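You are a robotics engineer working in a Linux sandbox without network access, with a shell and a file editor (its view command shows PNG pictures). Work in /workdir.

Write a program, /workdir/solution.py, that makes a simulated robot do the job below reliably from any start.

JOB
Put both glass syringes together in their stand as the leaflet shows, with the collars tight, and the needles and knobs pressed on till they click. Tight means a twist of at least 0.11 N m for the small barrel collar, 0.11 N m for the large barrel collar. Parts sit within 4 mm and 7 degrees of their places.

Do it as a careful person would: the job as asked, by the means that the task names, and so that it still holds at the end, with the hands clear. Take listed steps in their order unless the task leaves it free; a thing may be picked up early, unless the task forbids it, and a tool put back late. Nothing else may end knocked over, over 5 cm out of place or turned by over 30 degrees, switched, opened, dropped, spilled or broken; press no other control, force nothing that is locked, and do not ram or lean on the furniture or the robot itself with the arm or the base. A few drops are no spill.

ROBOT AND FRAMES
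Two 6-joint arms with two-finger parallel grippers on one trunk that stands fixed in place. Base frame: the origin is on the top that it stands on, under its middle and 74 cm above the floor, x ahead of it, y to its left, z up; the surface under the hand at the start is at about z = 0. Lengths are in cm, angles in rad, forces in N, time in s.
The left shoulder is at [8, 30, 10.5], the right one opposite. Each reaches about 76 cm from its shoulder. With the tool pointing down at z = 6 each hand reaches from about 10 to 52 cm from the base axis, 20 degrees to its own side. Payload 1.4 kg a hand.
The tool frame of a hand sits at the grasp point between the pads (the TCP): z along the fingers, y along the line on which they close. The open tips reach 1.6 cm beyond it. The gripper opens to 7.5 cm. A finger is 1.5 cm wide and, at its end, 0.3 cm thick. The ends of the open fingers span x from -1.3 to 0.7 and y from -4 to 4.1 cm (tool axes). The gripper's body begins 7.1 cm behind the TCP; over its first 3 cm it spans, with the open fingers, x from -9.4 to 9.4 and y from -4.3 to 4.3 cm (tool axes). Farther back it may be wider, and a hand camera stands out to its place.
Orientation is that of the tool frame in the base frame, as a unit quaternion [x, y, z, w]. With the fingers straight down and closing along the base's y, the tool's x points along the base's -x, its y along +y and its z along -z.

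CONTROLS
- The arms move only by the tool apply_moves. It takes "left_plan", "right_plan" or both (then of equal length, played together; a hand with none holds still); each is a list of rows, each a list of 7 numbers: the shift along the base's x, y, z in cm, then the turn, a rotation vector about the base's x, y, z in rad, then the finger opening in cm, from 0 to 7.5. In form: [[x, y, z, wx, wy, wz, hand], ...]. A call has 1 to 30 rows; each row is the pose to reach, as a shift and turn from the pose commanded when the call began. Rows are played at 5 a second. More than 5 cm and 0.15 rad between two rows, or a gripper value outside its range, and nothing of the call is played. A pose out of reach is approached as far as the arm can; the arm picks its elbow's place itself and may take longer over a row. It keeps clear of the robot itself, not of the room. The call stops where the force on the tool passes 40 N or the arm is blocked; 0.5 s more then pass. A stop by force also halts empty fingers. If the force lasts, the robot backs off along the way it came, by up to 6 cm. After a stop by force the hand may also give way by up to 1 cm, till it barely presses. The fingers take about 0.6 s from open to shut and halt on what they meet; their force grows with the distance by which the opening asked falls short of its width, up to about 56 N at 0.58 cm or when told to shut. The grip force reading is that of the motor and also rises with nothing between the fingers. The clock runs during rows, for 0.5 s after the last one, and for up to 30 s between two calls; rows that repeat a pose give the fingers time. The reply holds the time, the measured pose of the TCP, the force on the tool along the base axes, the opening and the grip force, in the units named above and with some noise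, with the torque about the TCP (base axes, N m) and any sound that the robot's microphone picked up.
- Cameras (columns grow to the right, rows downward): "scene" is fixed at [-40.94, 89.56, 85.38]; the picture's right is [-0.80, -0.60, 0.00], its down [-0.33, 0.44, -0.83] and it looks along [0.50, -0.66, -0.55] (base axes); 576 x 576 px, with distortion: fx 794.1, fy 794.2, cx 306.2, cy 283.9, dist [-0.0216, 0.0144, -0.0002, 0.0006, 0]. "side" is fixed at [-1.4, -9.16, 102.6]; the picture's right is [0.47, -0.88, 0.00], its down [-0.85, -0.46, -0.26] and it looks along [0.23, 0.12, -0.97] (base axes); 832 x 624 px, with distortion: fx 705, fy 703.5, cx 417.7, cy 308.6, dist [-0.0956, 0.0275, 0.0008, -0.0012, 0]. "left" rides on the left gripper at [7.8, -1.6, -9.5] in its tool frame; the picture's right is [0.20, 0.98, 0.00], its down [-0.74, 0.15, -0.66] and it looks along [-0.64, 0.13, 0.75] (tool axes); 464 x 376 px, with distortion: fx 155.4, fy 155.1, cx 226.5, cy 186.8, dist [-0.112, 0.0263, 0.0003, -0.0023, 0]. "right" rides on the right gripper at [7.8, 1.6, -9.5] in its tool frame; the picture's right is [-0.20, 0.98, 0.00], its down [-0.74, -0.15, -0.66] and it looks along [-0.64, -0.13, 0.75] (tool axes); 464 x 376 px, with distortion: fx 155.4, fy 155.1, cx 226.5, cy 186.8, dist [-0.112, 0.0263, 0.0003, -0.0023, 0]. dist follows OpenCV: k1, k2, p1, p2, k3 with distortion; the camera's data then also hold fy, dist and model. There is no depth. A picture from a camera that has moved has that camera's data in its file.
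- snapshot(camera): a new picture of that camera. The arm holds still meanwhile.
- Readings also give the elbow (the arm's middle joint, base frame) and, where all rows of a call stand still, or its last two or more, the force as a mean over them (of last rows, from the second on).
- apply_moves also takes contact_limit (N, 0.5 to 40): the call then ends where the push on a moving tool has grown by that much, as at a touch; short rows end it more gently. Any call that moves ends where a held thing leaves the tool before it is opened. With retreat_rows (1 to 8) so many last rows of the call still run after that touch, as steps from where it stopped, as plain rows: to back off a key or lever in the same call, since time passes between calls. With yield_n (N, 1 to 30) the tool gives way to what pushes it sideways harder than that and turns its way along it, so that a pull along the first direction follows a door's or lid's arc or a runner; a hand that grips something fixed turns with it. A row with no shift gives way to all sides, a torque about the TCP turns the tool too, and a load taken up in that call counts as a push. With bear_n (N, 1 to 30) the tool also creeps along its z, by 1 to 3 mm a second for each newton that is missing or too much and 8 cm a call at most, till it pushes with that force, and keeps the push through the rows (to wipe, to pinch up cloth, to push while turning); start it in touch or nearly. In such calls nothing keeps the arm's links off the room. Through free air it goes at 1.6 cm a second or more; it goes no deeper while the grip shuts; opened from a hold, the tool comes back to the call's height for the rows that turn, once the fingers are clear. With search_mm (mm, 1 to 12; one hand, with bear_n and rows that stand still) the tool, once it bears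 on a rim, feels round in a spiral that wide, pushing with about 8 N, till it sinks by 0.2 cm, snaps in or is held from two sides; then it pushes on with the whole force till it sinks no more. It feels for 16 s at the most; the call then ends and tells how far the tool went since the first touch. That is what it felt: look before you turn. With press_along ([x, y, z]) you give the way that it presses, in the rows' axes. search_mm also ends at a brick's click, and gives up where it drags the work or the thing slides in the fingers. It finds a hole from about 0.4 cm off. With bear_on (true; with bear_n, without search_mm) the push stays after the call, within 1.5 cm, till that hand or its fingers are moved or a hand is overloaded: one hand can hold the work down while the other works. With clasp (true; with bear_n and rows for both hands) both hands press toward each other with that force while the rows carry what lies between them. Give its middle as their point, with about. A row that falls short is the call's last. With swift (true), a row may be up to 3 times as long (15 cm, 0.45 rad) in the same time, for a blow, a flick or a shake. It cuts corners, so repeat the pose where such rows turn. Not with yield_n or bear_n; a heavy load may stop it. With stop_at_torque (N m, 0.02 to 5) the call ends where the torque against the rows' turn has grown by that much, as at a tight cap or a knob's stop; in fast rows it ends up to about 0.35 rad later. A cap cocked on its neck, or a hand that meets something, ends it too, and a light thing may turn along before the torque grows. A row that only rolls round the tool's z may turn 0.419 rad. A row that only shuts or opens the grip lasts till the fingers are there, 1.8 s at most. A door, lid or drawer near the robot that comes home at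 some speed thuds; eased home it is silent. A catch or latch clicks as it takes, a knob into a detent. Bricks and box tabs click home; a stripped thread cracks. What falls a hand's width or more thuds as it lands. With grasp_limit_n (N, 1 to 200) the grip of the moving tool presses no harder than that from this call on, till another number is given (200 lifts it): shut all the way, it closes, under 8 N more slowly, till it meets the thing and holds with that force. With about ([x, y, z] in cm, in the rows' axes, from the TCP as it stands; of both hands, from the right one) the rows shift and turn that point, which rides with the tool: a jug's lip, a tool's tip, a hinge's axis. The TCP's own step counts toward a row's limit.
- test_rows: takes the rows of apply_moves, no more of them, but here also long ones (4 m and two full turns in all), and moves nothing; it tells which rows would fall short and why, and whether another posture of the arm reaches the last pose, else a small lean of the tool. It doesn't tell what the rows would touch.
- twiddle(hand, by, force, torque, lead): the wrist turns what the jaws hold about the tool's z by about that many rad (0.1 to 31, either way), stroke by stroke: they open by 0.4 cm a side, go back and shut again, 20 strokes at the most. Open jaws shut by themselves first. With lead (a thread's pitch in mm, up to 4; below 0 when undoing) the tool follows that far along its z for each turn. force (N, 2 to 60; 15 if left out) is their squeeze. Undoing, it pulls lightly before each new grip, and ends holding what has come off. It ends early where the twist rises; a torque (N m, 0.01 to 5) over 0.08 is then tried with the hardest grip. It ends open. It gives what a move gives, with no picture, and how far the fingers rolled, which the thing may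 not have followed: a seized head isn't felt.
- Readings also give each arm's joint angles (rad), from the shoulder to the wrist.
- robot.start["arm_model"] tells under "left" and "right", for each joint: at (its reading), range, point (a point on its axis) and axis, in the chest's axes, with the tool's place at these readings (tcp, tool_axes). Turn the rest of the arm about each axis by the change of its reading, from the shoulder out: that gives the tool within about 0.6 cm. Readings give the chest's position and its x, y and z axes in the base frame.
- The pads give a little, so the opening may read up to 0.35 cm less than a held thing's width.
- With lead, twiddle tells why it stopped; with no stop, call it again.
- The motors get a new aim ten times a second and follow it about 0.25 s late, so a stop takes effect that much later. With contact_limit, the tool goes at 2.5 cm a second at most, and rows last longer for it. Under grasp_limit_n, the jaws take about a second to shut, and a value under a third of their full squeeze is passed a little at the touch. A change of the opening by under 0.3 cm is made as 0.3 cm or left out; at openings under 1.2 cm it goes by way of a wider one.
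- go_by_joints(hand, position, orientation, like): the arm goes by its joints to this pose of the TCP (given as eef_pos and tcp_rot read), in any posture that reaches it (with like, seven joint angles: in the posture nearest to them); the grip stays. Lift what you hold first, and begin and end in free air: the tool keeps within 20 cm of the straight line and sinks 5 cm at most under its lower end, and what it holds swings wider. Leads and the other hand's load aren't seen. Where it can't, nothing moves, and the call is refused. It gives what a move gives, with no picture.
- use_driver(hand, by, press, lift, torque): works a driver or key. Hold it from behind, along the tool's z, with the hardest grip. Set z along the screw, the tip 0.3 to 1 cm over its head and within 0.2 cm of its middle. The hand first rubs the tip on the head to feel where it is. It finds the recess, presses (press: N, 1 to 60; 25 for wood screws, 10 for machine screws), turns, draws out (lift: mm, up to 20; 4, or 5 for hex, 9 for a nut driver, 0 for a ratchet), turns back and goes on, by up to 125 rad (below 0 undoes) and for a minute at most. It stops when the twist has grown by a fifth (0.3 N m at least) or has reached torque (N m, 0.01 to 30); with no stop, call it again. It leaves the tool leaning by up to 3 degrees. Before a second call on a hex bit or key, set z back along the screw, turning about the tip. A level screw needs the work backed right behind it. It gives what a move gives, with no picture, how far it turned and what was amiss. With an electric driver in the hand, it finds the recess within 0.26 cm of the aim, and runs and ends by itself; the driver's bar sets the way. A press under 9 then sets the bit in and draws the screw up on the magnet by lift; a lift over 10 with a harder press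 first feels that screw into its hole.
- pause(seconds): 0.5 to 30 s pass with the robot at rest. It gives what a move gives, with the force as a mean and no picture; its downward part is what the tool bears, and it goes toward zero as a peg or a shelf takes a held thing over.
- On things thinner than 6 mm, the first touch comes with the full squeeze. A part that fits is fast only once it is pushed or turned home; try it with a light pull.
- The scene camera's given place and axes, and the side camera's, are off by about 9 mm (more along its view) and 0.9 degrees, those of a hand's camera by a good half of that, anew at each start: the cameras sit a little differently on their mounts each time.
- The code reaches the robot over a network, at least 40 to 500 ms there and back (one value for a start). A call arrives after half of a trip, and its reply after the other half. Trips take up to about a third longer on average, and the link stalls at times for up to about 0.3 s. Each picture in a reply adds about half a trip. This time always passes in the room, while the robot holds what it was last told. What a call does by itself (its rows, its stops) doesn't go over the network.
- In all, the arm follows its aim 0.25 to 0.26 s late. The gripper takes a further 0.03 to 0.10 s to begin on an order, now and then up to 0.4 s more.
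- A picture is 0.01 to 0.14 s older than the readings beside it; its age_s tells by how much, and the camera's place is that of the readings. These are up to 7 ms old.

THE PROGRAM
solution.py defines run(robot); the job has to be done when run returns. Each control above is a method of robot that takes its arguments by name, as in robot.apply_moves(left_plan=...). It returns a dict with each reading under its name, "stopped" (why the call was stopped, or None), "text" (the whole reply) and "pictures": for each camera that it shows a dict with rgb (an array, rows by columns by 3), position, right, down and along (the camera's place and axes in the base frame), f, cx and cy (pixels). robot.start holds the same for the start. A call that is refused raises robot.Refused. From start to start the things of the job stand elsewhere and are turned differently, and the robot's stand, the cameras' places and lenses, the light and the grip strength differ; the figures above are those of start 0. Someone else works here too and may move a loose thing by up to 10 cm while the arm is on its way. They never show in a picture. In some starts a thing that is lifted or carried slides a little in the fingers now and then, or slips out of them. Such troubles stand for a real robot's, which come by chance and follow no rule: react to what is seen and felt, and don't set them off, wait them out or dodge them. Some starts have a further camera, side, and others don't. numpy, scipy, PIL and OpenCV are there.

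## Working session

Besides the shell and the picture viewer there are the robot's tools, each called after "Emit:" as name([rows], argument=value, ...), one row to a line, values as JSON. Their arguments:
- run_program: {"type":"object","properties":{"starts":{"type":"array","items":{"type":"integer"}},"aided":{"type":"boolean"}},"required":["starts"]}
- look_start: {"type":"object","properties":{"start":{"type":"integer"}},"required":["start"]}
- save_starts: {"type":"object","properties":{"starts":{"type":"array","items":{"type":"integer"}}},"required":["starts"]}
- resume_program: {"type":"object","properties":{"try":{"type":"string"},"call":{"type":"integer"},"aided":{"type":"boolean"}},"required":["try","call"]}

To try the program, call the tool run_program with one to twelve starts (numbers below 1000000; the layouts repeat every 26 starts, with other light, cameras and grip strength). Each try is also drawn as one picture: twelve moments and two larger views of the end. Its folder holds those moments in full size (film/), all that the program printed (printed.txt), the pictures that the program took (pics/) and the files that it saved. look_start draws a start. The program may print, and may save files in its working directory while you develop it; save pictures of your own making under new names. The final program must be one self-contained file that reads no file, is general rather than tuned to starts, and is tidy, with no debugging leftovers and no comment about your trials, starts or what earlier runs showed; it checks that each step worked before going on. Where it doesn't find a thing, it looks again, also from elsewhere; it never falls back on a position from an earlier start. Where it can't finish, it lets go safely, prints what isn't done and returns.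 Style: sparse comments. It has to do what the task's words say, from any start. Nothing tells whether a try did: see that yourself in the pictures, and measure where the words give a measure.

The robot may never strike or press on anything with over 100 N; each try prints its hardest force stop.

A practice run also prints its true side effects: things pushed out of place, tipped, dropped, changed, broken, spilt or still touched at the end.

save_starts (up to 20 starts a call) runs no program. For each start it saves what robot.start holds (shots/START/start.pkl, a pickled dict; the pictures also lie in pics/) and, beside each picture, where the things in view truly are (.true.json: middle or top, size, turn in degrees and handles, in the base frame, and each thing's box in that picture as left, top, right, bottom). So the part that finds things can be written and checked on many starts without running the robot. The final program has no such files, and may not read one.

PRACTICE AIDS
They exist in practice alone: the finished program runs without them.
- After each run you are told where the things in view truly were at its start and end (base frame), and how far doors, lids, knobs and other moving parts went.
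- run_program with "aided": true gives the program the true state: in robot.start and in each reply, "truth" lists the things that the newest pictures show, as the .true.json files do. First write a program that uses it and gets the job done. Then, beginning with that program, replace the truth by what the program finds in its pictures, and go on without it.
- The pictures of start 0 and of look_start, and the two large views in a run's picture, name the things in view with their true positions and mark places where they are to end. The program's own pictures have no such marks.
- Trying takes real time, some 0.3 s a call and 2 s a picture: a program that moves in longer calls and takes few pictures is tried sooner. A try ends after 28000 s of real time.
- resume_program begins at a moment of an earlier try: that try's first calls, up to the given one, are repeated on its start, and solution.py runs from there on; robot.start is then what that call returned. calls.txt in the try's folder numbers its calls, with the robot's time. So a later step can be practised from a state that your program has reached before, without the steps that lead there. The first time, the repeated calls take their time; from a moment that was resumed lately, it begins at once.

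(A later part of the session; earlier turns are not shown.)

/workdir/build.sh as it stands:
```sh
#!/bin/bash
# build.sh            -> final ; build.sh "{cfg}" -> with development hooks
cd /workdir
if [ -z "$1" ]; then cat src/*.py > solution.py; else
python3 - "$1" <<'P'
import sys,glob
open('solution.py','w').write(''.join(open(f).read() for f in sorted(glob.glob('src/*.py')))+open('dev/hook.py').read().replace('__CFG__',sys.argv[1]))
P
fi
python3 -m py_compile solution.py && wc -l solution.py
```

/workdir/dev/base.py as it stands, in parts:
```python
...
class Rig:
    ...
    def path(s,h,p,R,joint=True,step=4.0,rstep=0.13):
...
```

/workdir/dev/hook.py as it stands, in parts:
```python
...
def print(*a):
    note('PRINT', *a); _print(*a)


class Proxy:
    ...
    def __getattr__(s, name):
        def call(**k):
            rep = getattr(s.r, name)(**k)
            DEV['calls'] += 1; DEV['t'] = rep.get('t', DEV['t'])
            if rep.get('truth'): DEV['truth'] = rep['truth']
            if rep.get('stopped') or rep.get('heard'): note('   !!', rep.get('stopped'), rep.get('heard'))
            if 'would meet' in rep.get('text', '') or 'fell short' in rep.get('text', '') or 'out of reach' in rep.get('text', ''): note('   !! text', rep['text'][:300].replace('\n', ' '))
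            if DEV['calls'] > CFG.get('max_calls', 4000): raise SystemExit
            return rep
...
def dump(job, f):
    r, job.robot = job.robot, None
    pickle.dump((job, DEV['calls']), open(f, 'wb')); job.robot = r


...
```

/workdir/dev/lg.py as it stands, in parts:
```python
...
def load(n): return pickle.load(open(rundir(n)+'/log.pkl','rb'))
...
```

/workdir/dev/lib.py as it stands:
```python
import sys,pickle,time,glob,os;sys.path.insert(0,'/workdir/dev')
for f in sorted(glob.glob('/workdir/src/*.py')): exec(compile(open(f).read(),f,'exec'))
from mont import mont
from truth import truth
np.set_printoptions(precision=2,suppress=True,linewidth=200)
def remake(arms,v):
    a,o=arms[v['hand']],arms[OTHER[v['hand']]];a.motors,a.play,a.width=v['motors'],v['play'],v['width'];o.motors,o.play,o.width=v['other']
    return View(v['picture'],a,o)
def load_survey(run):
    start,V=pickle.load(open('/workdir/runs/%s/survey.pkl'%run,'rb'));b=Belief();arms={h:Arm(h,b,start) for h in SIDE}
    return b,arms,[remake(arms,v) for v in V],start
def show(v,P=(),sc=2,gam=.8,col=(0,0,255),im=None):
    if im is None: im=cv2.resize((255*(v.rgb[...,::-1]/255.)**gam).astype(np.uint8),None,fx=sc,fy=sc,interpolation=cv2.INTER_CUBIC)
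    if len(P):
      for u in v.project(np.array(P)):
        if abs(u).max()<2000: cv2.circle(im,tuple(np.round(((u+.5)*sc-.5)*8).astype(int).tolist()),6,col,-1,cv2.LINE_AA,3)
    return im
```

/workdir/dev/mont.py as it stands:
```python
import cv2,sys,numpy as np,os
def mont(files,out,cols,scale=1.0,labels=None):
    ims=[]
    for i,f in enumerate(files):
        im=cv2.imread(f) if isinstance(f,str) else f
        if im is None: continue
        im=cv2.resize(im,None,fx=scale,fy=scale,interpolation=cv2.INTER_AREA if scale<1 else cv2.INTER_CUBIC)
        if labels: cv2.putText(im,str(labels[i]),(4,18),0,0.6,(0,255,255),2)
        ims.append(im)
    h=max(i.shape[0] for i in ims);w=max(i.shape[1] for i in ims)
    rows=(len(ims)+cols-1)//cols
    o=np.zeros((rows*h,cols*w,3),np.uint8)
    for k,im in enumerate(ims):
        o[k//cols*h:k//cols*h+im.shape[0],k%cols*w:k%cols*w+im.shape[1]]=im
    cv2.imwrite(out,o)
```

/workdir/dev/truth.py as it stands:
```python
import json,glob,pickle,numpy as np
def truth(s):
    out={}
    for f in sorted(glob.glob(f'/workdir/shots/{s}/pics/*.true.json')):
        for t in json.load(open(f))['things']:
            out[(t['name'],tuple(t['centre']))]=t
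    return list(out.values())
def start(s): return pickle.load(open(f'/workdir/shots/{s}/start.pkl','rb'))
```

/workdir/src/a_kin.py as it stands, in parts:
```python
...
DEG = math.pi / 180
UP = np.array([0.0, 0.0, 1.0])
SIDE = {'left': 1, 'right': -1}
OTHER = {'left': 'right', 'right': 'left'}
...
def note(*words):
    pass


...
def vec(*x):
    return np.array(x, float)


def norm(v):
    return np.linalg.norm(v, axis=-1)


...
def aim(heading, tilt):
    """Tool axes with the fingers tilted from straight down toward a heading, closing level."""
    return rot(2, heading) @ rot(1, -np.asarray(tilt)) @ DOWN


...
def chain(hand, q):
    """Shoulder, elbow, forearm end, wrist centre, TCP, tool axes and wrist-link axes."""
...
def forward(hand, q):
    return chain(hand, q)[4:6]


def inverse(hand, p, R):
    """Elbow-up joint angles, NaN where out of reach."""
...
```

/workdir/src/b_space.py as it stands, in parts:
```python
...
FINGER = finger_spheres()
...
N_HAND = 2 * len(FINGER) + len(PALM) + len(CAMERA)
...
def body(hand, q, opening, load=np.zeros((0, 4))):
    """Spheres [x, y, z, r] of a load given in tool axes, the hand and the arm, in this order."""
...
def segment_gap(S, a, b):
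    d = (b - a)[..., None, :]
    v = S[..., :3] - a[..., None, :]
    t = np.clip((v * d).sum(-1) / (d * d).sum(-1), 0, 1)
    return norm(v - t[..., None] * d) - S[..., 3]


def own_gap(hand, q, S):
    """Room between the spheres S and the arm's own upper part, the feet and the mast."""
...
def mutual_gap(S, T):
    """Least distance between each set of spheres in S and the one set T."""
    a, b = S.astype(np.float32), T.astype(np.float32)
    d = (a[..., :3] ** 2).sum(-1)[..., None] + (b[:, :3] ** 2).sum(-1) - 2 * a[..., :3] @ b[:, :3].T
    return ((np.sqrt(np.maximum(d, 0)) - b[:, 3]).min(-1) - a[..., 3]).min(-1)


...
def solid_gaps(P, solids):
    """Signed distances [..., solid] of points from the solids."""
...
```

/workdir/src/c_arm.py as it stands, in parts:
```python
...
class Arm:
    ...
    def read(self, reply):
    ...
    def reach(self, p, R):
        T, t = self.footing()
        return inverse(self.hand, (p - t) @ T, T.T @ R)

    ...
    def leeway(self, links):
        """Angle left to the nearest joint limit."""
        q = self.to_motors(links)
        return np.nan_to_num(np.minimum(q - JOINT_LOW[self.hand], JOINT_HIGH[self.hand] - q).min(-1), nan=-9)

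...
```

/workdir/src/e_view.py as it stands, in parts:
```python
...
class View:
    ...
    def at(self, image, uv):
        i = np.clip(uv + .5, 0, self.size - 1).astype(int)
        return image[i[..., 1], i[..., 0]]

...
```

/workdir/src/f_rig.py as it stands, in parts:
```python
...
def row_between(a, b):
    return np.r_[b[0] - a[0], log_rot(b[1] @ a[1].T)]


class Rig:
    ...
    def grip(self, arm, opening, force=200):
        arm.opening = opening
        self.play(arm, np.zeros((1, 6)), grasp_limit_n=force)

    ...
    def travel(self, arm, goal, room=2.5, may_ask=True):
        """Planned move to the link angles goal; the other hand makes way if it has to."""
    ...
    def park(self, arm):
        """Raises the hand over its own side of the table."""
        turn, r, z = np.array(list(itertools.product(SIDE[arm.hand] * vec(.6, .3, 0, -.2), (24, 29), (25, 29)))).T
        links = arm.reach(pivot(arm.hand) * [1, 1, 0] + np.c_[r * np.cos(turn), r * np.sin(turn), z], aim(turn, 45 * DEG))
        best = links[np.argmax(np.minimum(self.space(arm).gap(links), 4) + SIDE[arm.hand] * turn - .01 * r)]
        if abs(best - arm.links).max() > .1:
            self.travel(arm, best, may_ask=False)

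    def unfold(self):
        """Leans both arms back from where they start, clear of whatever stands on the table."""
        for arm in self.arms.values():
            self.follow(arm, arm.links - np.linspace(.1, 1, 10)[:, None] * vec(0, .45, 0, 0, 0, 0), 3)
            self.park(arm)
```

```bash
cd /workdir; cat > dev/sc5.py <<'E'
import sys; sys.path.insert(0,'/workdir/dev')
from lib import *
from scipy.optimize import minimize
data=pickle.load(open('v/sc.pkl','rb'))
X=[]
for h,Q,op,k in data:
    m=np.array([-1,1,1,1,-1,-1]) if h=='right' else np.ones(6)
    for q in Q[:k][-3:]: X.append((*(q*m),op,0))
    if k is not None: X.append((*(Q[k]*m),op,1))
j=[0.346, -0.764, 0.0, 2.384, 0.939, 1.646, 0.051]
X.append((-j[0],j[1],j[3],j[4],j[5]-math.pi/2,j[6],1.9,1))
X=np.array(X); q,op,no=X[:,:6],X[:,6],X[:,7]>0
S=np.array([body('left',a,b) for a,b in zip(q,op)])
low=(S[...,2]-S[...,3]).min(1)
sh,el,fo,wr,p,R,link=chain('left',q)
foot=vec(6,30,0)
groups=dict(fing=slice(0,2*len(FINGER)),palm=slice(2*len(FINGER),2*len(FINGER)+20),wrist=slice(2*len(FINGER)+20,2*len(FINGER)+23),cam=slice(N_HAND-5,N_HAND-4),brk=slice(N_HAND-4,N_HAND),j5=slice(N_HAND,N_HAND+2),j4=slice(N_HAND+2,N_HAND+4))
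F={}
for k,s in groups.items():
    F[k+'-up']=segment_gap(S[:,s],sh,el).min(1)
    F[k+'-foot']=segment_gap(S[:,s],foot,foot+7*UP).min(1)
    F[k+'-mast']=segment_gap(S[:,s],vec(0,0,8),vec(-22,0,60)).min(1)
    F[k+'-mfoot']=segment_gap(S[:,s],vec(0,0,0),vec(0,0,7)).min(1)
    F[k+'-sh']=(norm(S[:,s,:3]-sh[:,None])-S[:,s,3]).min(1)
F['elbow']=(3.1-q[:,2])*20
names=list(F);F=np.array([F[k] for k in names]).T
use=low>.2
F,n=F[use],no[use]
print(len(F),n.sum())
th=F[~n].min(0)
def loss(t,s):
    g=-s*np.log(np.exp(-(F-t)/s).sum(1))
    return np.logaddexp(0,np.where(n,g,-g)/.4).sum()
for s in(.6,.3,.15): th=minimize(loss,th,args=(s,),method='L-BFGS-B').x
g=(F-th).min(1);a=(F-th).argmin(1)
for i,k in enumerate(names):
    c=(a==i)&n
    if c.sum(): print(k,'%.1f'%th[i],c.sum(),np.percentile(g[c],[10,50,90,100]), 'ok',np.percentile(g[(a==i)&~n],[0,5,20]) if ((a==i)&~n).any() else '')
print(np.percentile(g[n],[10,50,75,90,95,99,100]),np.percentile(g[~n],[0,1,5,10,25]),g[-1],names[a[-1]])
for i in np.argsort(-g*n)[:14]: print('%.1f'%g[i],names[a[i]],(q[use][i]/DEG).round(),op[use][i],p[use][i].round(),low[use][i].round(1))
E
python3 dev/sc5.py
```

```text
2512 514
fing-mast 2.4 6 [-1.28 -0.11  0.34  0.34] ok [-1.29 -0.78 -0.15]
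fing-mfoot 4.1 15 [-0.72 -0.19  1.58  1.91] ok [-0.57 -0.15  0.27]
fing-sh 4.4 71 [-0.86 -0.21  0.5   1.76] ok [-0.64 -0.04  0.66]
palm-up 5.0 93 [-1.46 -0.31  1.75  3.3 ] ok [-1.31 -0.45  0.34]
wrist-foot 11.1 21 [-2.09  0.9   2.88  3.28] ok [-1.8  -1.06  0.18]
wrist-mast 7.0 14 [-1.05  0.95  1.54  2.09] ok [-1.26 -0.73  0.08]
cam-up 2.8 28 [-0.13  0.24  0.75  0.82] ok [0.04 0.41 0.91]
cam-foot 6.0 49 [-1.84 -0.09  2.23  3.39] ok [-1.33 -0.8   0.26]
cam-mast 1.9 8 [-1.18 -0.11  0.41  0.6 ] ok [-0.7  -0.29  0.42]
cam-mfoot 3.0 2 [-0.48 -0.11  0.25  0.34] ok [0.36 0.37 0.42]
cam-sh 4.4 199 [-0.74 -0.21  0.43  1.05] ok [-0.41  0.04  0.59]
j5-mfoot 13.9 3 [0.44 2.02 2.18 2.22] ok [-0.71  0.42  0.75]
elbow 2.6 5 [-0.54  0.89  1.73  2.02] ok [-0.86 -0.61  0.63]
[-1.02 -0.13  0.36  1.29  1.92  2.9   3.39] [-1.8  -0.92 -0.13  0.21  0.73] 0.2892772563267503 cam-sh
3.4 cam-foot [-57. -45. 155.  37.  30.  38.] 4.0 [21. 18.  5.] 3.6
3.3 palm-up [-74. -28. 140.  65. -17. -79.] 4.0 [ 9. 15.  6.] 4.0
3.3 wrist-foot [-60. -38. 159.  27.  28.  37.] 0.0 [20. 16.  2.] 0.8
3.2 palm-up [-62. -27. 140.  68. -26. -92.] 0.0 [10. 16.  6.] 3.9
3.0 cam-foot [-55. -34. 158.  14.   0.   0.] 4.0 [20. 10.  3.] 1.6
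2.9 wrist-foot [ -60.  -20.  146.   60.  -35. -100.] 4.0 [ 8. 14.  2.] 0.8
2.9 wrist-foot [ -48.  -20.  145.   64.  -41. -103.] 7.5 [10. 14.  4.] 2.2
2.7 palm-up [-85. -40. 132.  84. -11. -72.] 0.0 [ 8. 20. 11.] 8.9
2.7 wrist-foot [-64. -38. 158.  32.  32.  45.] 0.0 [19. 17.  2.] 0.6
2.5 cam-foot [-47. -53. 161.  22.  19.  15.] 7.5 [24. 17.  7.] 4.0
2.5 cam-foot [-61. -26. 152.  22.  -0.  -0.] 4.0 [17. 10.  2.] 0.7
2.4 palm-up [-19. -42. 133.  84. -17. -72.] 0.0 [15. 26. 11.] 8.9
2.3 wrist-foot [ -47.  -21.  145.   65.  -35. -105.] 0.0 [11. 16.  3.] 1.5
2.3 cam-foot [-51. -28. 154.  19.  -1.  -1.] 7.5 [21. 12.  2.] 0.2
```

```bash
cd /workdir; cat > dev/sc6.py <<'E'
exec(open('/workdir/dev/sc5.py').read().split("groups=")[0])
use=low>.2
S,sh,el,n,q,op,p=S[use],sh[use],el[use],no[use],q[use],op[use],p[use]
H=S[:,:N_HAND]; H=np.concatenate([H[:,:2*len(FINGER):3],H[:,2*len(FINGER):]],1)
one=np.ones((len(H),1))
def terms(t):
    d=el-sh
    T=[segment_gap(H,sh+t[0]*.1*d,el).min(1)-t[1], (norm(H[...,:3]-(sh+t[14]*UP)[:,None])-H[...,3]).min(1)-t[2],
       (solid_gaps(H[...,:3],np.array([[6+t[3],30,-5,t[4],t[5],t[6],0,0]]))[...,0].astype(float)-H[...,3]).min(1)-1,
       segment_gap(H,foot,foot+7*UP).min(1)-t[7],
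       segment_gap(H,vec(0,0,0),vec(0,0,7)).min(1)-t[8],segment_gap(H,vec(0,0,8),vec(-22,0,60)).min(1)-t[9],
       segment_gap(H,vec(t[10],-30,t[11]),vec(t[10],30,t[11])).min(1)-t[12], (3.1-q[:,2])*20-t[13]]
    return np.array(T).T
def loss(t,s):
    g=-s*np.log(np.exp(-terms(t)/s).sum(1))
    return np.logaddexp(0,np.where(n,g,-g)/.5).sum()
t=vec(2,4,4.4,0,2,3.8,9.6,4.6,4.2,2.4,0,0,1,1,0)
for s in(.5,.2): t=minimize(loss,t,args=(s,),method='L-BFGS-B',options=dict(eps=1e-2,maxiter=25)).x; print(t,loss(t,s))
F=terms(t);g=F.min(1);a=F.argmin(1)
for i in range(F.shape[1]):
    c=(a==i)&n
    if c.sum(): print(i,c.sum(),np.percentile(g[c],[10,50,90,100]), 'ok',np.percentile(g[(a==i)&~n],[0,5,20]) if ((a==i)&~n).any() else '')
print(np.percentile(g[n],[10,50,75,90,95,99,100]),np.percentile(g[~n],[0,1,5,10,25]),g[-1],a[-1])
for i in np.argsort(-g*n)[:14]: print('%.1f'%g[i],a[i],(q[i]/DEG).round(),op[i],p[i].round(),F[i].round(1))
E
time python3 dev/sc6.py
```

```text
[-0.99  2.55  4.22  1.13  3.84  1.61 10.1   1.76  3.97  2.42 -0.47 -0.59  0.23 -1.56  0.29] 810.4372075513015
[-1.07  2.55  4.34  0.79  3.85  2.   10.12  1.76  4.05  2.46 -0.47 -0.59  0.23 -1.56  0.15] 815.6479059692888
0 74 [-0.65  0.02  0.64  1.  ] ok [-0.41  0.45  0.95]
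1 341 [-0.85 -0.17  1.    2.89] ok [-0.81 -0.04  0.58]
2 53 [-0.69  0.01  1.99  3.12] ok [-0.54  0.09  0.56]
4 24 [-0.76  0.21  2.03  2.89] ok [-1.   -0.44  0.28]
5 22 [-1.2  -0.05  1.94  3.5 ] ok [-1.22 -0.5   0.22]
[-0.83 -0.12  0.37  1.1   1.91  2.78  3.5 ] [-1.22 -0.46  0.01  0.3   0.78] 0.18859379137147858 1
3.5 5 [-93.  -0.  95.  64.  -8. -19.] 0.0 [ 4. -2. 17.] [13.9 16.  19.  22.3  5.2  3.5 16.3 30.6]
3.1 2 [-62. -27. 140.  68. -26. -92.] 0.0 [10. 16.  6.] [ 5.5  3.9  3.1  9.7 10.  10.8 10.5 14.6]
3.0 2 [-76. -25. 145.  55. -17. -72.] 0.0 [ 9. 14.  3.] [ 5.2  4.2  3.   9.3  6.2  7.5  8.8 12.9]
2.9 4 [-87.   6. 107.  52. -13. -38.] 0.0 [ 7. -3.  9.] [16.6 15.9 14.5 21.4  2.9  3.1 10.  26.4]
2.9 1 [-85. -40. 132.  84. -11. -72.] 0.0 [ 8. 20. 11.] [ 3.5  2.9  4.8  8.3 14.6 12.9 12.8 17.5]
2.8 1 [-24. -39. 136.  80. -17. -79.] 0.0 [16. 25.  9.] [ 4.   2.8  6.7  8.7 20.8 21.6 17.7 16. ]
2.7 1 [  3. -40. 136.  77. -14. -64.] 0.0 [17. 30.  9.] [ 3.9  2.7  7.9  8.7 26.2 27.1 18.9 16. ]
2.7 4 [-88.   7. 102.  59.   0.   0.] 0.0 [ 7. -1. 10.] [13.1 13.9 15.  19.9  2.7  3.2 11.3 27.9]
2.7 2 [ -47.  -21.  145.   65.  -35. -105.] 0.0 [11. 16.  3.] [ 4.6  3.5  2.7  8.5 11.1 12.4 10.6 12.9]
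2.6 1 [-19. -42. 133.  84. -17. -72.] 0.0 [15. 26. 11.] [ 3.4  2.6  7.5  8.3 22.6 22.6 18.3 17.3]
2.6 2 [-67. -35. 141.  67. -23. -72.] 0.0 [ 9. 16.  7.] [ 4.4  2.6  2.6  8.8 10.1 10.6 10.3 14.2]
2.3 1 [  13.  -31.  139.   80.  -36. -103.] 4.0 [19. 27.  8.] [ 3.5  2.3  6.9  7.6 25.2 26.3 17.9 15.1]
2.3 1 [ -3. -35. 141.  69. -16. -71.] 0.0 [19. 29.  7.] [ 4.2  2.3  8.7  8.7 24.7 26.  19.7 14.4]
2.3 1 [  4. -36. 139.  77. -23. -89.] 0.0 [18. 29.  8.] [ 4.2  2.3  8.1  8.8 25.1 26.1 19.1 15.1]
real	0m50.199s
user	0m52.992s
sys	0m0.142s
```

```bash
cd /workdir; sed -i "s/S=np.array(\[body('left',a,b) for a,b in zip(q,op)\])/S=np.array([body('left',a,7.5) for a,b in zip(q,op)])/" dev/sc5.py; time python3 dev/sc6.py
```

```text
[-0.94  2.64  4.1   0.94  3.89  1.69  9.81  1.8   3.56  2.26 -0.45 -0.62  0.21 -1.01  0.08] 651.8951642796609
[-1.01  2.66  4.24  0.61  3.93  2.08  9.82  1.8   3.68  2.27 -0.45 -0.62  0.21 -1.01 -0.08] 657.4507266451942
0 95 [-0.69 -0.06  0.64  1.12] ok [-0.47  0.35  0.86]
1 319 [-0.73 -0.14  0.57  1.13] ok [-0.63  0.08  0.66]
2 54 [-0.61  0.04  0.56  1.73] ok [-0.31  0.21  0.75]
4 23 [-0.91 -0.02  0.77  1.03] ok [-0.3   0.05  0.38]
5 23 [-1.23  0.33  1.22  1.41] ok [-1.03 -0.34  0.4 ]
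[-0.74 -0.09  0.28  0.63  0.84  1.12  1.73] [-1.03 -0.29  0.11  0.38  0.82] 0.4668025615746929 1
1.7 2 [-63. -28. 149.  59.  24.  90.] 4.0 [15. 19.  2.] [ 1.8  1.9  1.7  5.9  7.5  8.8  8.  11.1]
1.4 5 [-82.  10. 104.  59. -25. -75.] 7.5 [ 7. -3.  8.] [21.1 20.8 17.5 25.5  1.5  1.4  8.9 26.6]
1.4 5 [-83.  -0. 111.  56. -18. -52.] 7.5 [ 8.  0. 10.] [16.3 15.4 14.6 20.7  2.   1.4  9.9 24.3]
1.3 5 [-92.  -9. 120.  26.   0.   0.] 0.0 [ 5. -6. 13.] [16.6 15.1 13.8 20.3  3.8  1.3 11.9 21. ]
1.1 1 [-78. -45. 136.  68. -14. -33.] 4.0 [ 7. 17. 11.] [ 1.3  1.1  4.6  6.8 13.3 12.1 10.2 15.4]
1.1 0 [-58. -42. 134.  64.  -0.  -0.] 7.5 [14. 17. 12.] [ 1.1  1.2  7.3  7.3 14.8 15.5 15.2 16.3]
1.1 1 [-35. -37. 144.  66. -21. -72.] 7.5 [15. 21.  6.] [ 1.1  1.1  1.6  5.6 16.4 17.3 12.5 12.7]
1.1 1 [-24. -43. 144.  70. -35. -77.] 0.0 [14. 20.  7.] [ 2.   1.1  1.5  5.9 17.8 18.2 12.2 12.7]
1.1 1 [ 18. -34. 150.  58. -18. -74.] 7.5 [19. 33.  2.] [ 1.2  1.1  3.4  5.4 26.5 27.8 14.8 10.7]
1.1 1 [ -4. -35. 142.  67. -14. -68.] 0.0 [19. 29.  6.] [ 1.3  1.1  5.3  5.9 23.1 24.3 16.1 13.5]
1.0 4 [-83.  -4. 124.  39.  -4.  -9.] 7.5 [9. 1. 6.] [10.7  9.2  8.3 14.3  1.   2.1  7.5 19.8]
1.0 1 [-30. -46. 134.  63.   0.   0.] 7.5 [19. 23. 12.] [ 1.1  1.  10.   7.1 21.5 22.5 17.5 16.1]
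1.0 1 [ 13. -34. 142.  69. -16. -79.] 4.0 [19. 33.  6.] [ 1.2  1.   5.1  5.8 26.2 27.4 16.1 13.5]
1.0 1 [ -3. -35. 141.  69. -16. -71.] 0.0 [19. 29.  7.] [ 1.5  1.   5.4  6.1 23.3 24.5 16.3 13.9]
real	0m45.101s
user	0m47.792s
sys	0m0.138s
```

```bash
cd /workdir; cat > dev/x_mut.py <<'E'
def experiment(job):
    rng=np.random.default_rng(int(abs(job.robot.start['left_eef_pos'][0])*1000)); out=[]
    P0={h:forward(h,a.motors) for h,a in job.arms.items()}
    for i in range(30000):
        if len(out)>=450: break
        H=['left','right'][i%2];T=OTHER[H];c=vec(rng.uniform(15,45),rng.uniform(-20,20),13)
        hh=rng.uniform(-np.pi,np.pi);ht=rng.uniform(65,92)*DEG;Rh=aim(hh,ht);ph=c-Rh@vec(0,0,.8);qh=inverse(H,ph,Rh)
        if job.arms[H].leeway(qh)<.1 or own_gap(H,qh,body(H,qh,7.5))<1.5: continue
        tt=rng.uniform(20,50)*DEG;dz=rng.uniform(2.8,4.8);s=rng.choice([-1,1]);rel=np.arange(0,130,5)*DEG*s
        Rt=aim(hh+np.pi+rel,tt);pt=c+dz*UP-Rt@vec(0,0,.8);qt=inverse(T,pt,Rt)
        ok=job.arms[T].leeway(qt)>.08
        k=np.flatnonzero(ok)
        if len(k)<5: continue
        k=k[k-k[0]==np.arange(len(k))][:24]
        if len(k)<5 or own_gap(T,qt[k],body(T,qt[k],7.5)).min()<1.5: continue
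        g=mutual_gap(body(T,qt[k],4),body(H,qh,2))
        if g[0]<.3 or g[-1]>.5: continue
        oh,ot=float(rng.choice([1.9,2.3,4])),float(rng.choice([2.7,3.6,4.2]))
        first=(pt[k[0]]+5*UP-3*Rt[k[0]][:,2]*[1,1,0],Rt[k[0]])
        TP=[first,first]+[(pt[j],Rt[j]) for j in k]
        plan={T+'_plan':[[*map(float,row_between(P0[T],x)),ot] for x in TP],H+'_plan':[[*map(float,row_between(P0[H],(ph,Rh))),oh] for x in TP]}
        try: x=job.robot.r.test_rows(**plan)
        except job.robot.Refused as e: note(e);continue
        out.append((H,qh,qt[k],oh,ot,ht,tt,dz,rel[k],{a:b for a,b in x.items() if a!='pictures' and a!='truth'}))
    pickle.dump(out,open('mut.pkl','wb'));print(len(out))
E
./build.sh "{'do':'exec(open(\"/workdir/dev/x_mut.py\").read(),globals());experiment(job)'}"
```

```text
1876 solution.py
```

Emit:
run_program(starts=[26], aided=true)

```text
start 26: the program ran to its end; ended at 195 s after 450 calls; force stops 0; side effects: none; picture: runs/021_start26/film.png
truly, at the start (base frame, cm): syringe stand middle [11.4, 13.0, 5.9], turned 177.0 degrees; small syringe barrel middle [34.7, 39.1, 4.1], turned -74.0 degrees; small syringe plunger middle [34.0, -9.6, 5.2], turned -103.0 degrees; large syringe barrel middle [37.5, 29.5, 4.7], turned -74.0 degrees; large syringe plunger middle [31.8, -19.3, 5.8], turned -103.0 degrees; capped syringe needle middle [24.4, 30.2, 3.8], turned -113.0 degrees; small barrel collar middle [20.7, -11.4, 0.7], turned -62.0 degrees; thumb knob middle [41.0, -13.3, 0.8], turned 22.0 degrees; capped syringe needle middle [22.0, 24.7, 3.8], turned -113.0 degrees; large barrel collar middle [13.5, -8.1, 0.7], turned -57.0 degrees; thumb knob middle [30.1, -27.3, 0.8], turned -23.0 degrees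; barrel block middle [36.1, 34.3, 1.7], turned -74.0 degrees; needle block middle [23.2, 27.5, 2.2], turned -113.0 degrees; plunger block middle [32.9, -14.5, 0.8], turned -103.0 degrees; leaflet middle [56.1, -2.0, 13.3], turned -90.0 degrees
truly, at the end (base frame, cm): syringe stand middle [11.4, 13.0, 5.9], turned 177.0 degrees; small syringe barrel middle [34.7, 39.1, 4.1], turned -74.0 degrees; small syringe plunger middle [34.0, -9.6, 5.2], turned -103.0 degrees; large syringe barrel middle [37.5, 29.5, 4.7], turned -74.0 degrees; large syringe plunger middle [31.8, -19.3, 5.8], turned -103.0 degrees; capped syringe needle middle [24.4, 30.2, 3.8], turned -113.0 degrees; small barrel collar middle [20.7, -11.4, 0.7], turned -62.0 degrees; thumb knob middle [41.0, -13.3, 0.8], turned 22.0 degrees; capped syringe needle middle [22.0, 24.7, 3.8], turned -113.0 degrees; large barrel collar middle [13.5, -8.1, 0.7], turned -57.0 degrees; thumb knob middle [30.1, -27.3, 0.8], turned -23.0 degrees; barrel block middle [36.1, 34.3, 1.7], turned -74.0 degrees; needle block middle [23.2, 27.5, 2.2], turned -113.0 degrees; plunger block middle [32.9, -14.5, 0.8], turned -103.0 degrees; leaflet middle [56.1, -2.0, 13.3], turned -90.0 degrees
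450
done 0 [] calls 0 real 153
```

```bash
cd /workdir; cat > dev/mut1.py <<'E'
import sys; sys.path.insert(0,'/workdir/dev')
from lib import *
import re
D=pickle.load(open('runs/021_start26/mut.pkl','rb'))
for d in D[:5]: print(d[0],len(d[2]),d[-1]['text'][:500]); print([ (k,v) for k,v in d[-1].items() if 'short' in k])
E
python3 dev/mut1.py
```

```text
left 10 right hand would fall short: row 1, 2, 3 (row 1: joint 4 at its end (1 is at the shoulder); short by 5.8 cm and 0.209 rad; another posture of the arm reaches the last pose)
[('right hand would fall short', 'row 1, 2, 3 (row 1: joint 4 at its end (1 is at the shoulder); short by 5.8 cm and 0.209 rad; another posture of the arm reaches the last pose)')]
left 13 right hand would fall short: row 1, 2, 3 (row 1: the arm can't take that pose from this posture; short by 3.6 cm and 0.14 rad; another posture of the arm reaches the last pose)
[('right hand would fall short', "row 1, 2, 3 (row 1: the arm can't take that pose from this posture; short by 3.6 cm and 0.14 rad; another posture of the arm reaches the last pose)")]
right 19 every row is in reach
[]
left 22 every row is in reach
[]
right 24 every row is in reach
[]
```

```bash
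cd /workdir; cat > dev/mut1.py <<'E'
import sys; sys.path.insert(0,'/workdir/dev')
from lib import *
import re
D=pickle.load(open('runs/021_start26/mut.pkl','rb'))
C=collections.Counter();R=[]
for H,qh,qt,oh,ot,ht,tt,dz,rel,x in D:
    T=OTHER[H];t=x['text']
    C[re.sub(r'[\d.,]+ ?','',t)[:170]]+=1
    rows=set()
    for h in SIDE:
        s=x.get(h+' hand would fall short','')
        if s: rows|={int(r) for r in re.findall(r'\d+',s.split('(')[0])}
    g=mutual_gap(body(T,qt,ot),body(H,qh,oh));g2=mutual_gap(body(T,qt,7.5),body(H,qh,7.5))
    R.append((rows,g,g2,t))
for k,v in C.most_common(12): print(v,k)
ok=np.array([(g.min(),g2.min()) for r,g,g2,t in R if not r]);print(len(ok),np.percentile(ok,[0,5,25,50,75],axis=0))
for r,g,g2,t in [x for x in R if 'other arm' in x[3]][:25]: print(sorted(r),g[max(min(r)-3,0)].round(2),g2[max(min(r)-3,0)].round(2),g2[0].round(2),t[-150:])
E
python3 dev/mut1.py
```

```text
292 every row is in reach
77 right hand would fall short: row (row : joint at its end (is at the shoulder); short by cm and rad; another posture of the arm reaches the last pose)
66 left hand would fall short: row (row : joint at its end (is at the shoulder); short by cm and rad; another posture of the arm reaches the last pose)
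4 right hand would fall short: row (row : joint at its end (is at the shoulder); short by cm and rad; no clear posture reaches the last pose from here; it does with the too
3 left hand would fall short: row (row : joint at its end (is at the shoulder); short by cm and rad; another posture of the arm reaches the last pose)
right hand would fall
2 left hand would fall short: row (row : the arm would meet the robot's body; short by cm and rad; another posture of the arm reaches the last pose)
1 right hand would fall short: row (row : the arm can't take that pose from this posture; short by cm and rad; another posture of the arm reaches the last pose)
1 left hand would fall short: row (row : the arm would meet the robot's body; short by cm and rad; no clear posture reaches the last pose from here; it does with the tool t
1 left hand would fall short: row (row : the arm would meet the robot's body; short by cm and rad; another posture of the arm reaches the last pose)
right hand would fall s
1 left hand would fall short: row (row : the arm can't take that pose from this posture; short by cm and rad; another posture of the arm reaches the last pose)
1 left hand would fall short: row (row : the arm would meet the other arm; short by cm and rad; another posture of the arm reaches the last pose)
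1 left hand would fall short: row (row : joint at its end (is at the shoulder); short by cm and rad; no clear posture reaches the last pose from here; it does with the tool
292 [[-2.1  -2.35]
 [-1.86 -2.06]
 [-1.15 -1.78]
 [-0.45 -1.35]
 [ 0.05 -0.51]]
[26] -1.93 -1.99 0.42 nd would fall short: row 26 (row 26: the arm would meet the other arm; short by 0.1 cm and 0.07 rad; another posture of the arm reaches the last pose)
```

```bash
cd /workdir; cat > dev/x_mut.py <<'E'
def experiment(job):
    rng=np.random.default_rng(int(abs(job.robot.start['left_eef_pos'][0])*1000)); out=[]
    job.unfold();H,T='left','right';ah,at=job.arms[H],job.arms[T]
    c=vec(30,0,22)
    for ht,hh,oh in ((82,-80,1.9),(70,-95,1.9),(90,-70,2.3),(82,-80,4.)):
        ht*=DEG;hh*=DEG;job.grip(ah,oh);job.park(at)
        Rh=aim(hh,ht);job.travel(ah,ah.reach(c-Rh@vec(0,0,.8),Rh),may_ask=False)
        ph,Rh=forward(H,ah.motors);cc=ph+Rh@vec(0,0,.8)
        Rt=aim(hh+np.pi,40*DEG);job.travel(at,at.reach(c+7*UP-Rt@vec(0,0,3),Rt),may_ask=False)
        for i in range(70):
            tt=rng.uniform(25,52)*DEG;dz=rng.uniform(2.8,4.8);s=rng.choice([-1,1]);rel=np.arange(0,130,5)*DEG*s
            Rt=aim(hh+np.pi+rel,tt);pt=cc+dz*UP-Rt@vec(0,0,.8);qt=inverse(T,pt,Rt)
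            k=np.flatnonzero(np.cumprod(at.leeway(qt)>.04))
            if len(k)<5: continue
            ot=float(rng.choice([2.7,3.6,4.2]));job.grip(at,ot) if i%10==0 else None;ot=at.opening
            P0=forward(T,at.motors)
            try: x=job.robot.r.test_rows(**{T+'_plan':[[*map(float,row_between(P0,(pt[j],Rt[j]))),ot] for j in k]})
            except job.robot.Refused as e: note(e);continue
            out.append((H,ah.motors,qt[k],oh,ot,ht,tt,dz,rel[k],{a:b for a,b in x.items() if a!='pictures' and a!='truth'}))
    pickle.dump(out,open('mut.pkl','wb'));print(len(out))
E
./build.sh "{'do':'exec(open(\"/workdir/dev/x_mut.py\").read(),globals());experiment(job)'}"
```

```text
1876 solution.py
```

Emit:
run_program(starts=[26], aided=true)

```text
start 26: the program ran to its end; ended at 21 s after 7 calls; force stops 0; side effects: none; picture: runs/022_start26/film.png
truly, at the start (base frame, cm): syringe stand middle [11.4, 13.0, 5.9], turned 177.0 degrees; small syringe barrel middle [34.7, 39.1, 4.1], turned -74.0 degrees; small syringe plunger middle [34.0, -9.6, 5.2], turned -103.0 degrees; large syringe barrel middle [37.5, 29.5, 4.7], turned -74.0 degrees; large syringe plunger middle [31.8, -19.3, 5.8], turned -103.0 degrees; capped syringe needle middle [24.4, 30.2, 3.8], turned -113.0 degrees; small barrel collar middle [20.7, -11.4, 0.7], turned -62.0 degrees; thumb knob middle [41.0, -13.3, 0.8], turned 22.0 degrees; capped syringe needle middle [22.0, 24.7, 3.8], turned -113.0 degrees; large barrel collar middle [13.5, -8.1, 0.7], turned -57.0 degrees; thumb knob middle [30.1, -27.3, 0.8], turned -23.0 degrees; barrel block middle [36.1, 34.3, 1.7], turned -74.0 degrees; needle block middle [23.2, 27.5, 2.2], turned -113.0 degrees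; plunger block middle [32.9, -14.5, 0.8], turned -103.0 degrees; leaflet middle [56.1, -2.0, 13.3], turned -90.0 degrees
truly, at the end (base frame, cm): syringe stand middle [11.4, 13.0, 5.9], turned 177.0 degrees; small syringe barrel middle [34.7, 39.1, 4.1], turned -74.0 degrees; small syringe plunger middle [34.0, -9.6, 5.2], turned -103.0 degrees; large syringe barrel middle [37.5, 29.5, 4.7], turned -74.0 degrees; large syringe plunger middle [31.8, -19.3, 5.8], turned -103.0 degrees; capped syringe needle middle [24.4, 30.2, 3.8], turned -113.0 degrees; small barrel collar middle [20.7, -11.4, 0.7], turned -62.0 degrees; thumb knob middle [41.0, -13.3, 0.8], turned 22.0 degrees; capped syringe needle middle [22.0, 24.7, 3.8], turned -113.0 degrees; large barrel collar middle [13.5, -8.1, 0.7], turned -57.0 degrees; thumb knob middle [30.1, -27.3, 0.8], turned -23.0 degrees; plunger block middle [32.9, -14.5, 0.8], turned -103.0 degrees; leaflet middle [56.1, -2.0, 13.3], turned -90.0 degrees; needle block middle [23.2, 27.5, 2.2], turned -113.0 degrees; barrel block middle [36.1, 34.3, 1.7], turned -74.0 degrees
Not finished: the right hand was held up: None
done 0 [] calls 7 real 11
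```

```bash
cd /workdir; cat runs/022_start26/log.txt | cut -c1-600; python3 - <<'E'
import re
s=open('dev/hook.py').read()
s=s.replace("note('   !! text', rep['text'][:300].replace('\\n', ' '))","note('   !! text', [l for l in rep['text'].split('\\n') if 'reach' in l or 'short' in l])")
open('dev/hook.py','w').write(s)
E
grep -n "!! text" dev/hook.py
```

```text
[7 21s]    !! text t: 20.6 left_eef_pos: [30.18, 0.74, 22.8] left_tcp_rot: [0.481, 0.574, -0.419, 0.514] left_ft_force: [-0.3, -0.3, -0.3] left_wrist_torque: [-0.05, -0.02, 0.03] left_opening: 1.85 left_grasp_force: 0.0 left_joint angles: [0.571, -0.346, 0.0, 2.349, -0.257, 0.768, -0.14] left_elbow: [0.2, 33.7, 35.31]
[7 21s] PRINT Not finished: the right hand was held up: None
[7 21s] PRINT done 0 [] calls 7 real 11
35:            if 'would meet' in rep.get('text', '') or 'fell short' in rep.get('text', '') or 'out of reach' in rep.get('text', ''): note('   !! text', [l for l in rep['text'].split('\n') if 'reach' in l or 'short' in l])
```

View /workdir/runs/022_start26/film.png

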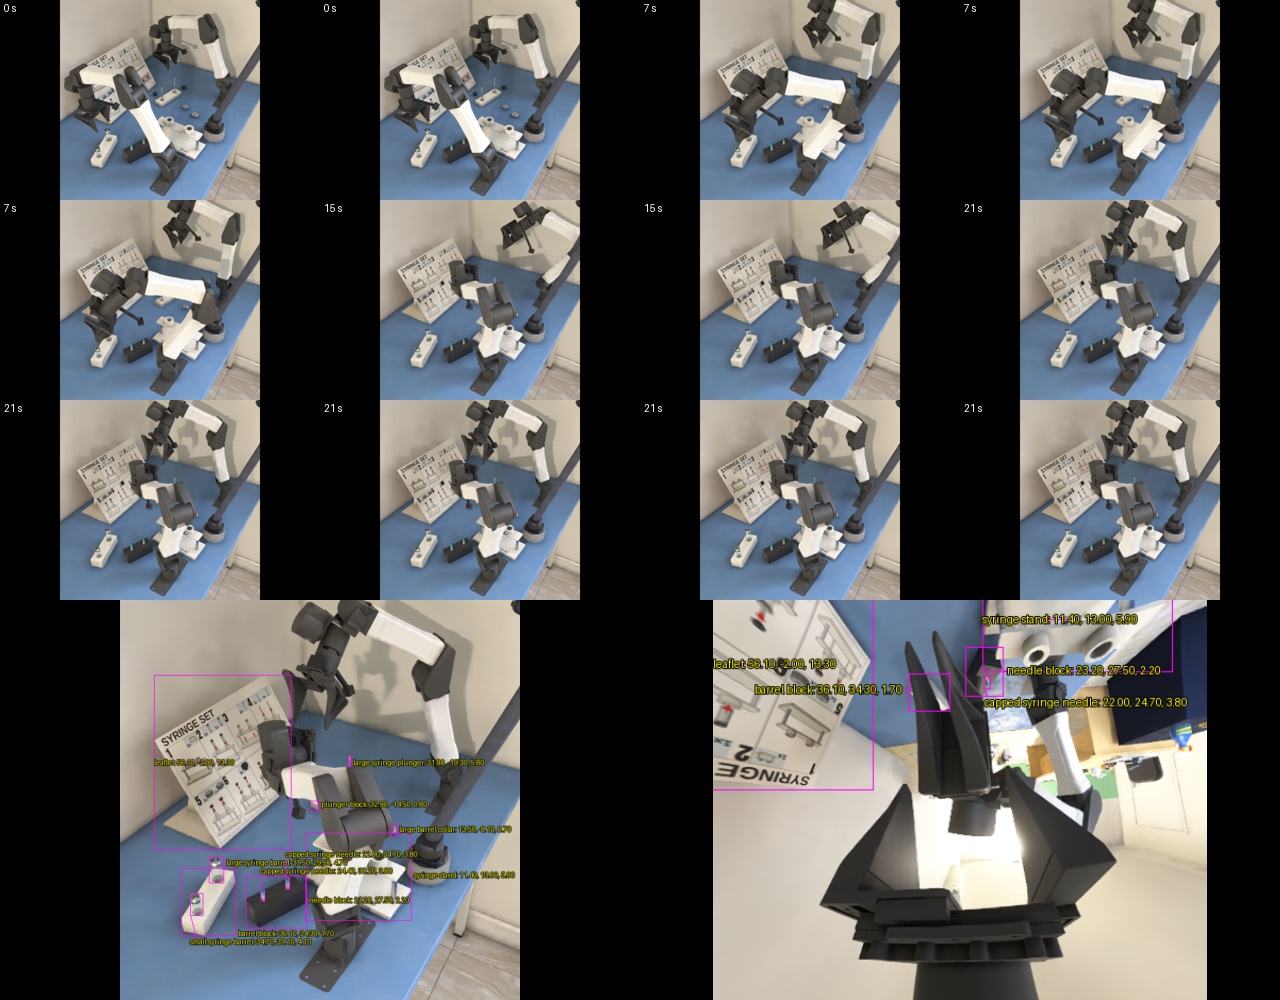

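```bash
cd /workdir; sed -i 's/c=vec(30,0,22)/c=vec(30,0,19)/; s/Rt=aim(hh+np.pi,40\*DEG);job.travel(at,at.reach(c+7\*UP-Rt@vec(0,0,3),Rt),may_ask=False)/Rt=aim(hh+np.pi,45*DEG);job.grip(at,3.6);g=at.reach(c+6*UP-Rt@vec(0,0,3),Rt);note(at.leeway(g));job.travel(at,g,may_ask=False)/; s/((82,-80,1.9),(70,-95,1.9),(90,-70,2.3),(82,-80,4.))/((82,-80,1.9),(70,-125,1.9),(90,-60,2.3),(82,-110,4.))/' dev/x_mut.py; ./build.sh "{'do':'exec(open(\"/workdir/dev/x_mut.py\").read(),globals());experiment(job)'}"
```

```text
1876 solution.py
```

Emit:
run_program(starts=[26], aided=true)

```text
start 26: the program ran to its end; ended at 42 s after 39 calls; force stops 0; side effects: none; picture: runs/023_start26/film.png
truly, at the start (base frame, cm): syringe stand middle [11.4, 13.0, 5.9], turned 177.0 degrees; small syringe barrel middle [34.7, 39.1, 4.1], turned -74.0 degrees; small syringe plunger middle [34.0, -9.6, 5.2], turned -103.0 degrees; large syringe barrel middle [37.5, 29.5, 4.7], turned -74.0 degrees; large syringe plunger middle [31.8, -19.3, 5.8], turned -103.0 degrees; capped syringe needle middle [24.4, 30.2, 3.8], turned -113.0 degrees; small barrel collar middle [20.7, -11.4, 0.7], turned -62.0 degrees; thumb knob middle [41.0, -13.3, 0.8], turned 22.0 degrees; capped syringe needle middle [22.0, 24.7, 3.8], turned -113.0 degrees; large barrel collar middle [13.5, -8.1, 0.7], turned -57.0 degrees; thumb knob middle [30.1, -27.3, 0.8], turned -23.0 degrees; barrel block middle [36.1, 34.3, 1.7], turned -74.0 degrees; needle block middle [23.2, 27.5, 2.2], turned -113.0 degrees; plunger block middle [32.9, -14.5, 0.8], turned -103.0 degrees; leaflet middle [56.1, -2.0, 13.3], turned -90.0 degrees
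truly, at the end (base frame, cm): syringe stand middle [11.4, 13.0, 5.9], turned 177.0 degrees; small syringe barrel middle [34.7, 39.1, 4.1], turned -74.0 degrees; small syringe plunger middle [34.0, -9.6, 5.2], turned -103.0 degrees; large syringe barrel middle [37.5, 29.5, 4.7], turned -74.0 degrees; large syringe plunger middle [31.8, -19.3, 5.8], turned -103.0 degrees; capped syringe needle middle [24.4, 30.2, 3.8], turned -113.0 degrees; small barrel collar middle [20.7, -11.4, 0.7], turned -62.0 degrees; thumb knob middle [41.0, -13.3, 0.8], turned 22.0 degrees; capped syringe needle middle [22.0, 24.7, 3.8], turned -113.0 degrees; large barrel collar middle [13.5, -8.1, 0.7], turned -57.0 degrees; thumb knob middle [30.1, -27.3, 0.8], turned -23.0 degrees; plunger block middle [32.9, -14.5, 0.8], turned -103.0 degrees; leaflet middle [56.1, -2.0, 13.3], turned -90.0 degrees; needle block middle [23.2, 27.5, 2.2], turned -113.0 degrees; barrel block middle [36.1, 34.3, 1.7], turned -74.0 degrees
Not finished: no clear way for the left hand
done 0 [] calls 13 real 29
```

```bash
cd /workdir; sed -i 's/((82,-80,1.9),(70,-125,1.9),(90,-60,2.3),(82,-110,4.))/((82,-80,1.9),(70,-90,1.9),(90,-65,2.3),(82,-75,4.))/; s/^    pickle.dump(out,open/        pickle.dump(out,open/; s/range(70)/range(90)/' dev/x_mut.py; ./build.sh "{'do':'exec(open(\"/workdir/dev/x_mut.py\").read(),globals());experiment(job)'}"
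```

```text
1876 solution.py
```

Emit:
run_program(starts=[26], aided=true)

```text
start 26: the program ran to its end; ended at 104 s after 127 calls; force stops 0; side effects: none; picture: runs/024_start26/film.png
truly, at the start (base frame, cm): syringe stand middle [11.4, 13.0, 5.9], turned 177.0 degrees; small syringe barrel middle [34.7, 39.1, 4.1], turned -74.0 degrees; small syringe plunger middle [34.0, -9.6, 5.2], turned -103.0 degrees; large syringe barrel middle [37.5, 29.5, 4.7], turned -74.0 degrees; large syringe plunger middle [31.8, -19.3, 5.8], turned -103.0 degrees; capped syringe needle middle [24.4, 30.2, 3.8], turned -113.0 degrees; small barrel collar middle [20.7, -11.4, 0.7], turned -62.0 degrees; thumb knob middle [41.0, -13.3, 0.8], turned 22.0 degrees; capped syringe needle middle [22.0, 24.7, 3.8], turned -113.0 degrees; large barrel collar middle [13.5, -8.1, 0.7], turned -57.0 degrees; thumb knob middle [30.1, -27.3, 0.8], turned -23.0 degrees; barrel block middle [36.1, 34.3, 1.7], turned -74.0 degrees; needle block middle [23.2, 27.5, 2.2], turned -113.0 degrees; plunger block middle [32.9, -14.5, 0.8], turned -103.0 degrees; leaflet middle [56.1, -2.0, 13.3], turned -90.0 degrees
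truly, at the end (base frame, cm): syringe stand middle [11.4, 13.0, 5.9], turned 177.0 degrees; small syringe barrel middle [34.7, 39.1, 4.1], turned -74.0 degrees; small syringe plunger middle [34.0, -9.6, 5.2], turned -103.0 degrees; large syringe barrel middle [37.5, 29.5, 4.7], turned -74.0 degrees; large syringe plunger middle [31.8, -19.3, 5.8], turned -103.0 degrees; capped syringe needle middle [24.4, 30.2, 3.8], turned -113.0 degrees; small barrel collar middle [20.7, -11.4, 0.7], turned -62.0 degrees; thumb knob middle [41.0, -13.3, 0.8], turned 22.0 degrees; capped syringe needle middle [22.0, 24.7, 3.8], turned -113.0 degrees; large barrel collar middle [13.5, -8.1, 0.7], turned -57.0 degrees; thumb knob middle [30.1, -27.3, 0.8], turned -23.0 degrees; plunger block middle [32.9, -14.5, 0.8], turned -103.0 degrees; leaflet middle [56.1, -2.0, 13.3], turned -90.0 degrees; needle block middle [23.2, 27.5, 2.2], turned -113.0 degrees; barrel block middle [36.1, 34.3, 1.7], turned -74.0 degrees
35
99
Not finished: the right hand was held up: None
done 0 [] calls 28 real 59
```

```bash
cd /workdir; cat > dev/mut1.py <<'E'
import sys; sys.path.insert(0,'/workdir/dev')
from lib import *
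import re
D=pickle.load(open('runs/024_start26/mut.pkl','rb'))
C=collections.Counter();R=[]
for H,qh,qt,oh,ot,ht,tt,dz,rel,x in D:
    T=OTHER[H];t=x['text']
    C[re.sub(r'[\d.,]+ ?','',t)[:90]]+=1
    s=x.get(T+' hand would fall short','')
    rows={int(r)-1 for r in re.findall(r'\d+',s.split('(')[0])}
    G=np.array([mutual_gap(body(T,qt,a),body(H,qh,b)) for a,b in((ot,oh),(7.5,oh),(7.5,7.5))]).T
    R.append((rows,G,t,ht/DEG,tt/DEG,dz,rel/DEG,oh,ot))
for k,v in C.most_common(12): print(v,k)
ok=np.array([G[:min(r) if r else 99].min(0) for r,G,*_ in R if not r or min(r)>0]);print(len(ok));print(np.percentile(ok,[0,5,25,50,75],axis=0))
no=np.array([G[min(r)] for r,G,t,*_ in R if 'other arm' in t]);print(len(no));print(np.percentile(no,[0,25,50,75,95,100],axis=0))
for r,G,t,ht,tt,dz,rel,oh,ot in [x for x in R if 'other arm' in x[2]][::8]: print('%.0f %.0f %.1f %.0f'%(ht,tt,dz,rel[min(r)]),oh,ot,G[min(r)])
E
python3 dev/mut1.py
```

```text
99 every row is in reach
99
[[-2.15 -2.17 -2.23]
 [-1.96 -2.04 -2.09]
 [-1.56 -1.92 -1.93]
 [-1.03 -1.8  -1.79]
 [-0.41 -1.55 -1.33]]
0Traceback (most recent call last):
  File "/workdir/dev/mut1.py", line 15, in <module>
    no=np.array([G[min(r)] for r,G,t,*_ in R if 'other arm' in t]);print(len(no));print(np.percentile(no,[0,25,50,75,95,100],axis=0))
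                                                                                        ~~~~~~~~~~~~~^^^^^^^^^^^^^^^^^^^^^^^^^^^^^^^
    return _quantile_unchecked(
        a, q, axis, out, overwrite_input, method, keepdims, weights)
    return _ureduce(a,
                    func=_quantile_ureduce_func,
    ...<5 lines>...
                    overwrite_input=overwrite_input,
                    method=method)
    r = func(a, **kwargs)
    result = _quantile(arr,
                       quantiles=q,
    ...<2 lines>...
                       out=out,
                       weights=wgt)
    slices_having_nans = np.isnan(arr[-1, ...])
                                  ~~~^^^^^^^^^
IndexError: index -1 is out of bounds for axis 0 with size 0
```

```bash
cd /workdir; cat runs/024_start26/log.txt | cut -c1-600
```

```text
[7 17s] 0.12
[12 39s] PRINT 35
[16 50s] 0.30
[23 87s] PRINT 99
[27 98s] -0.25
[28 104s]    !! text [right hand out of reach, approached as far as the arm can: row 21 (row 21: joint 4 at its end (1 is at the shoulder); short by 1.7 cm and 0.087 rad)]
[28 104s] PRINT Not finished: the right hand was held up: None
[28 104s] PRINT done 0 [] calls 28 real 59
```

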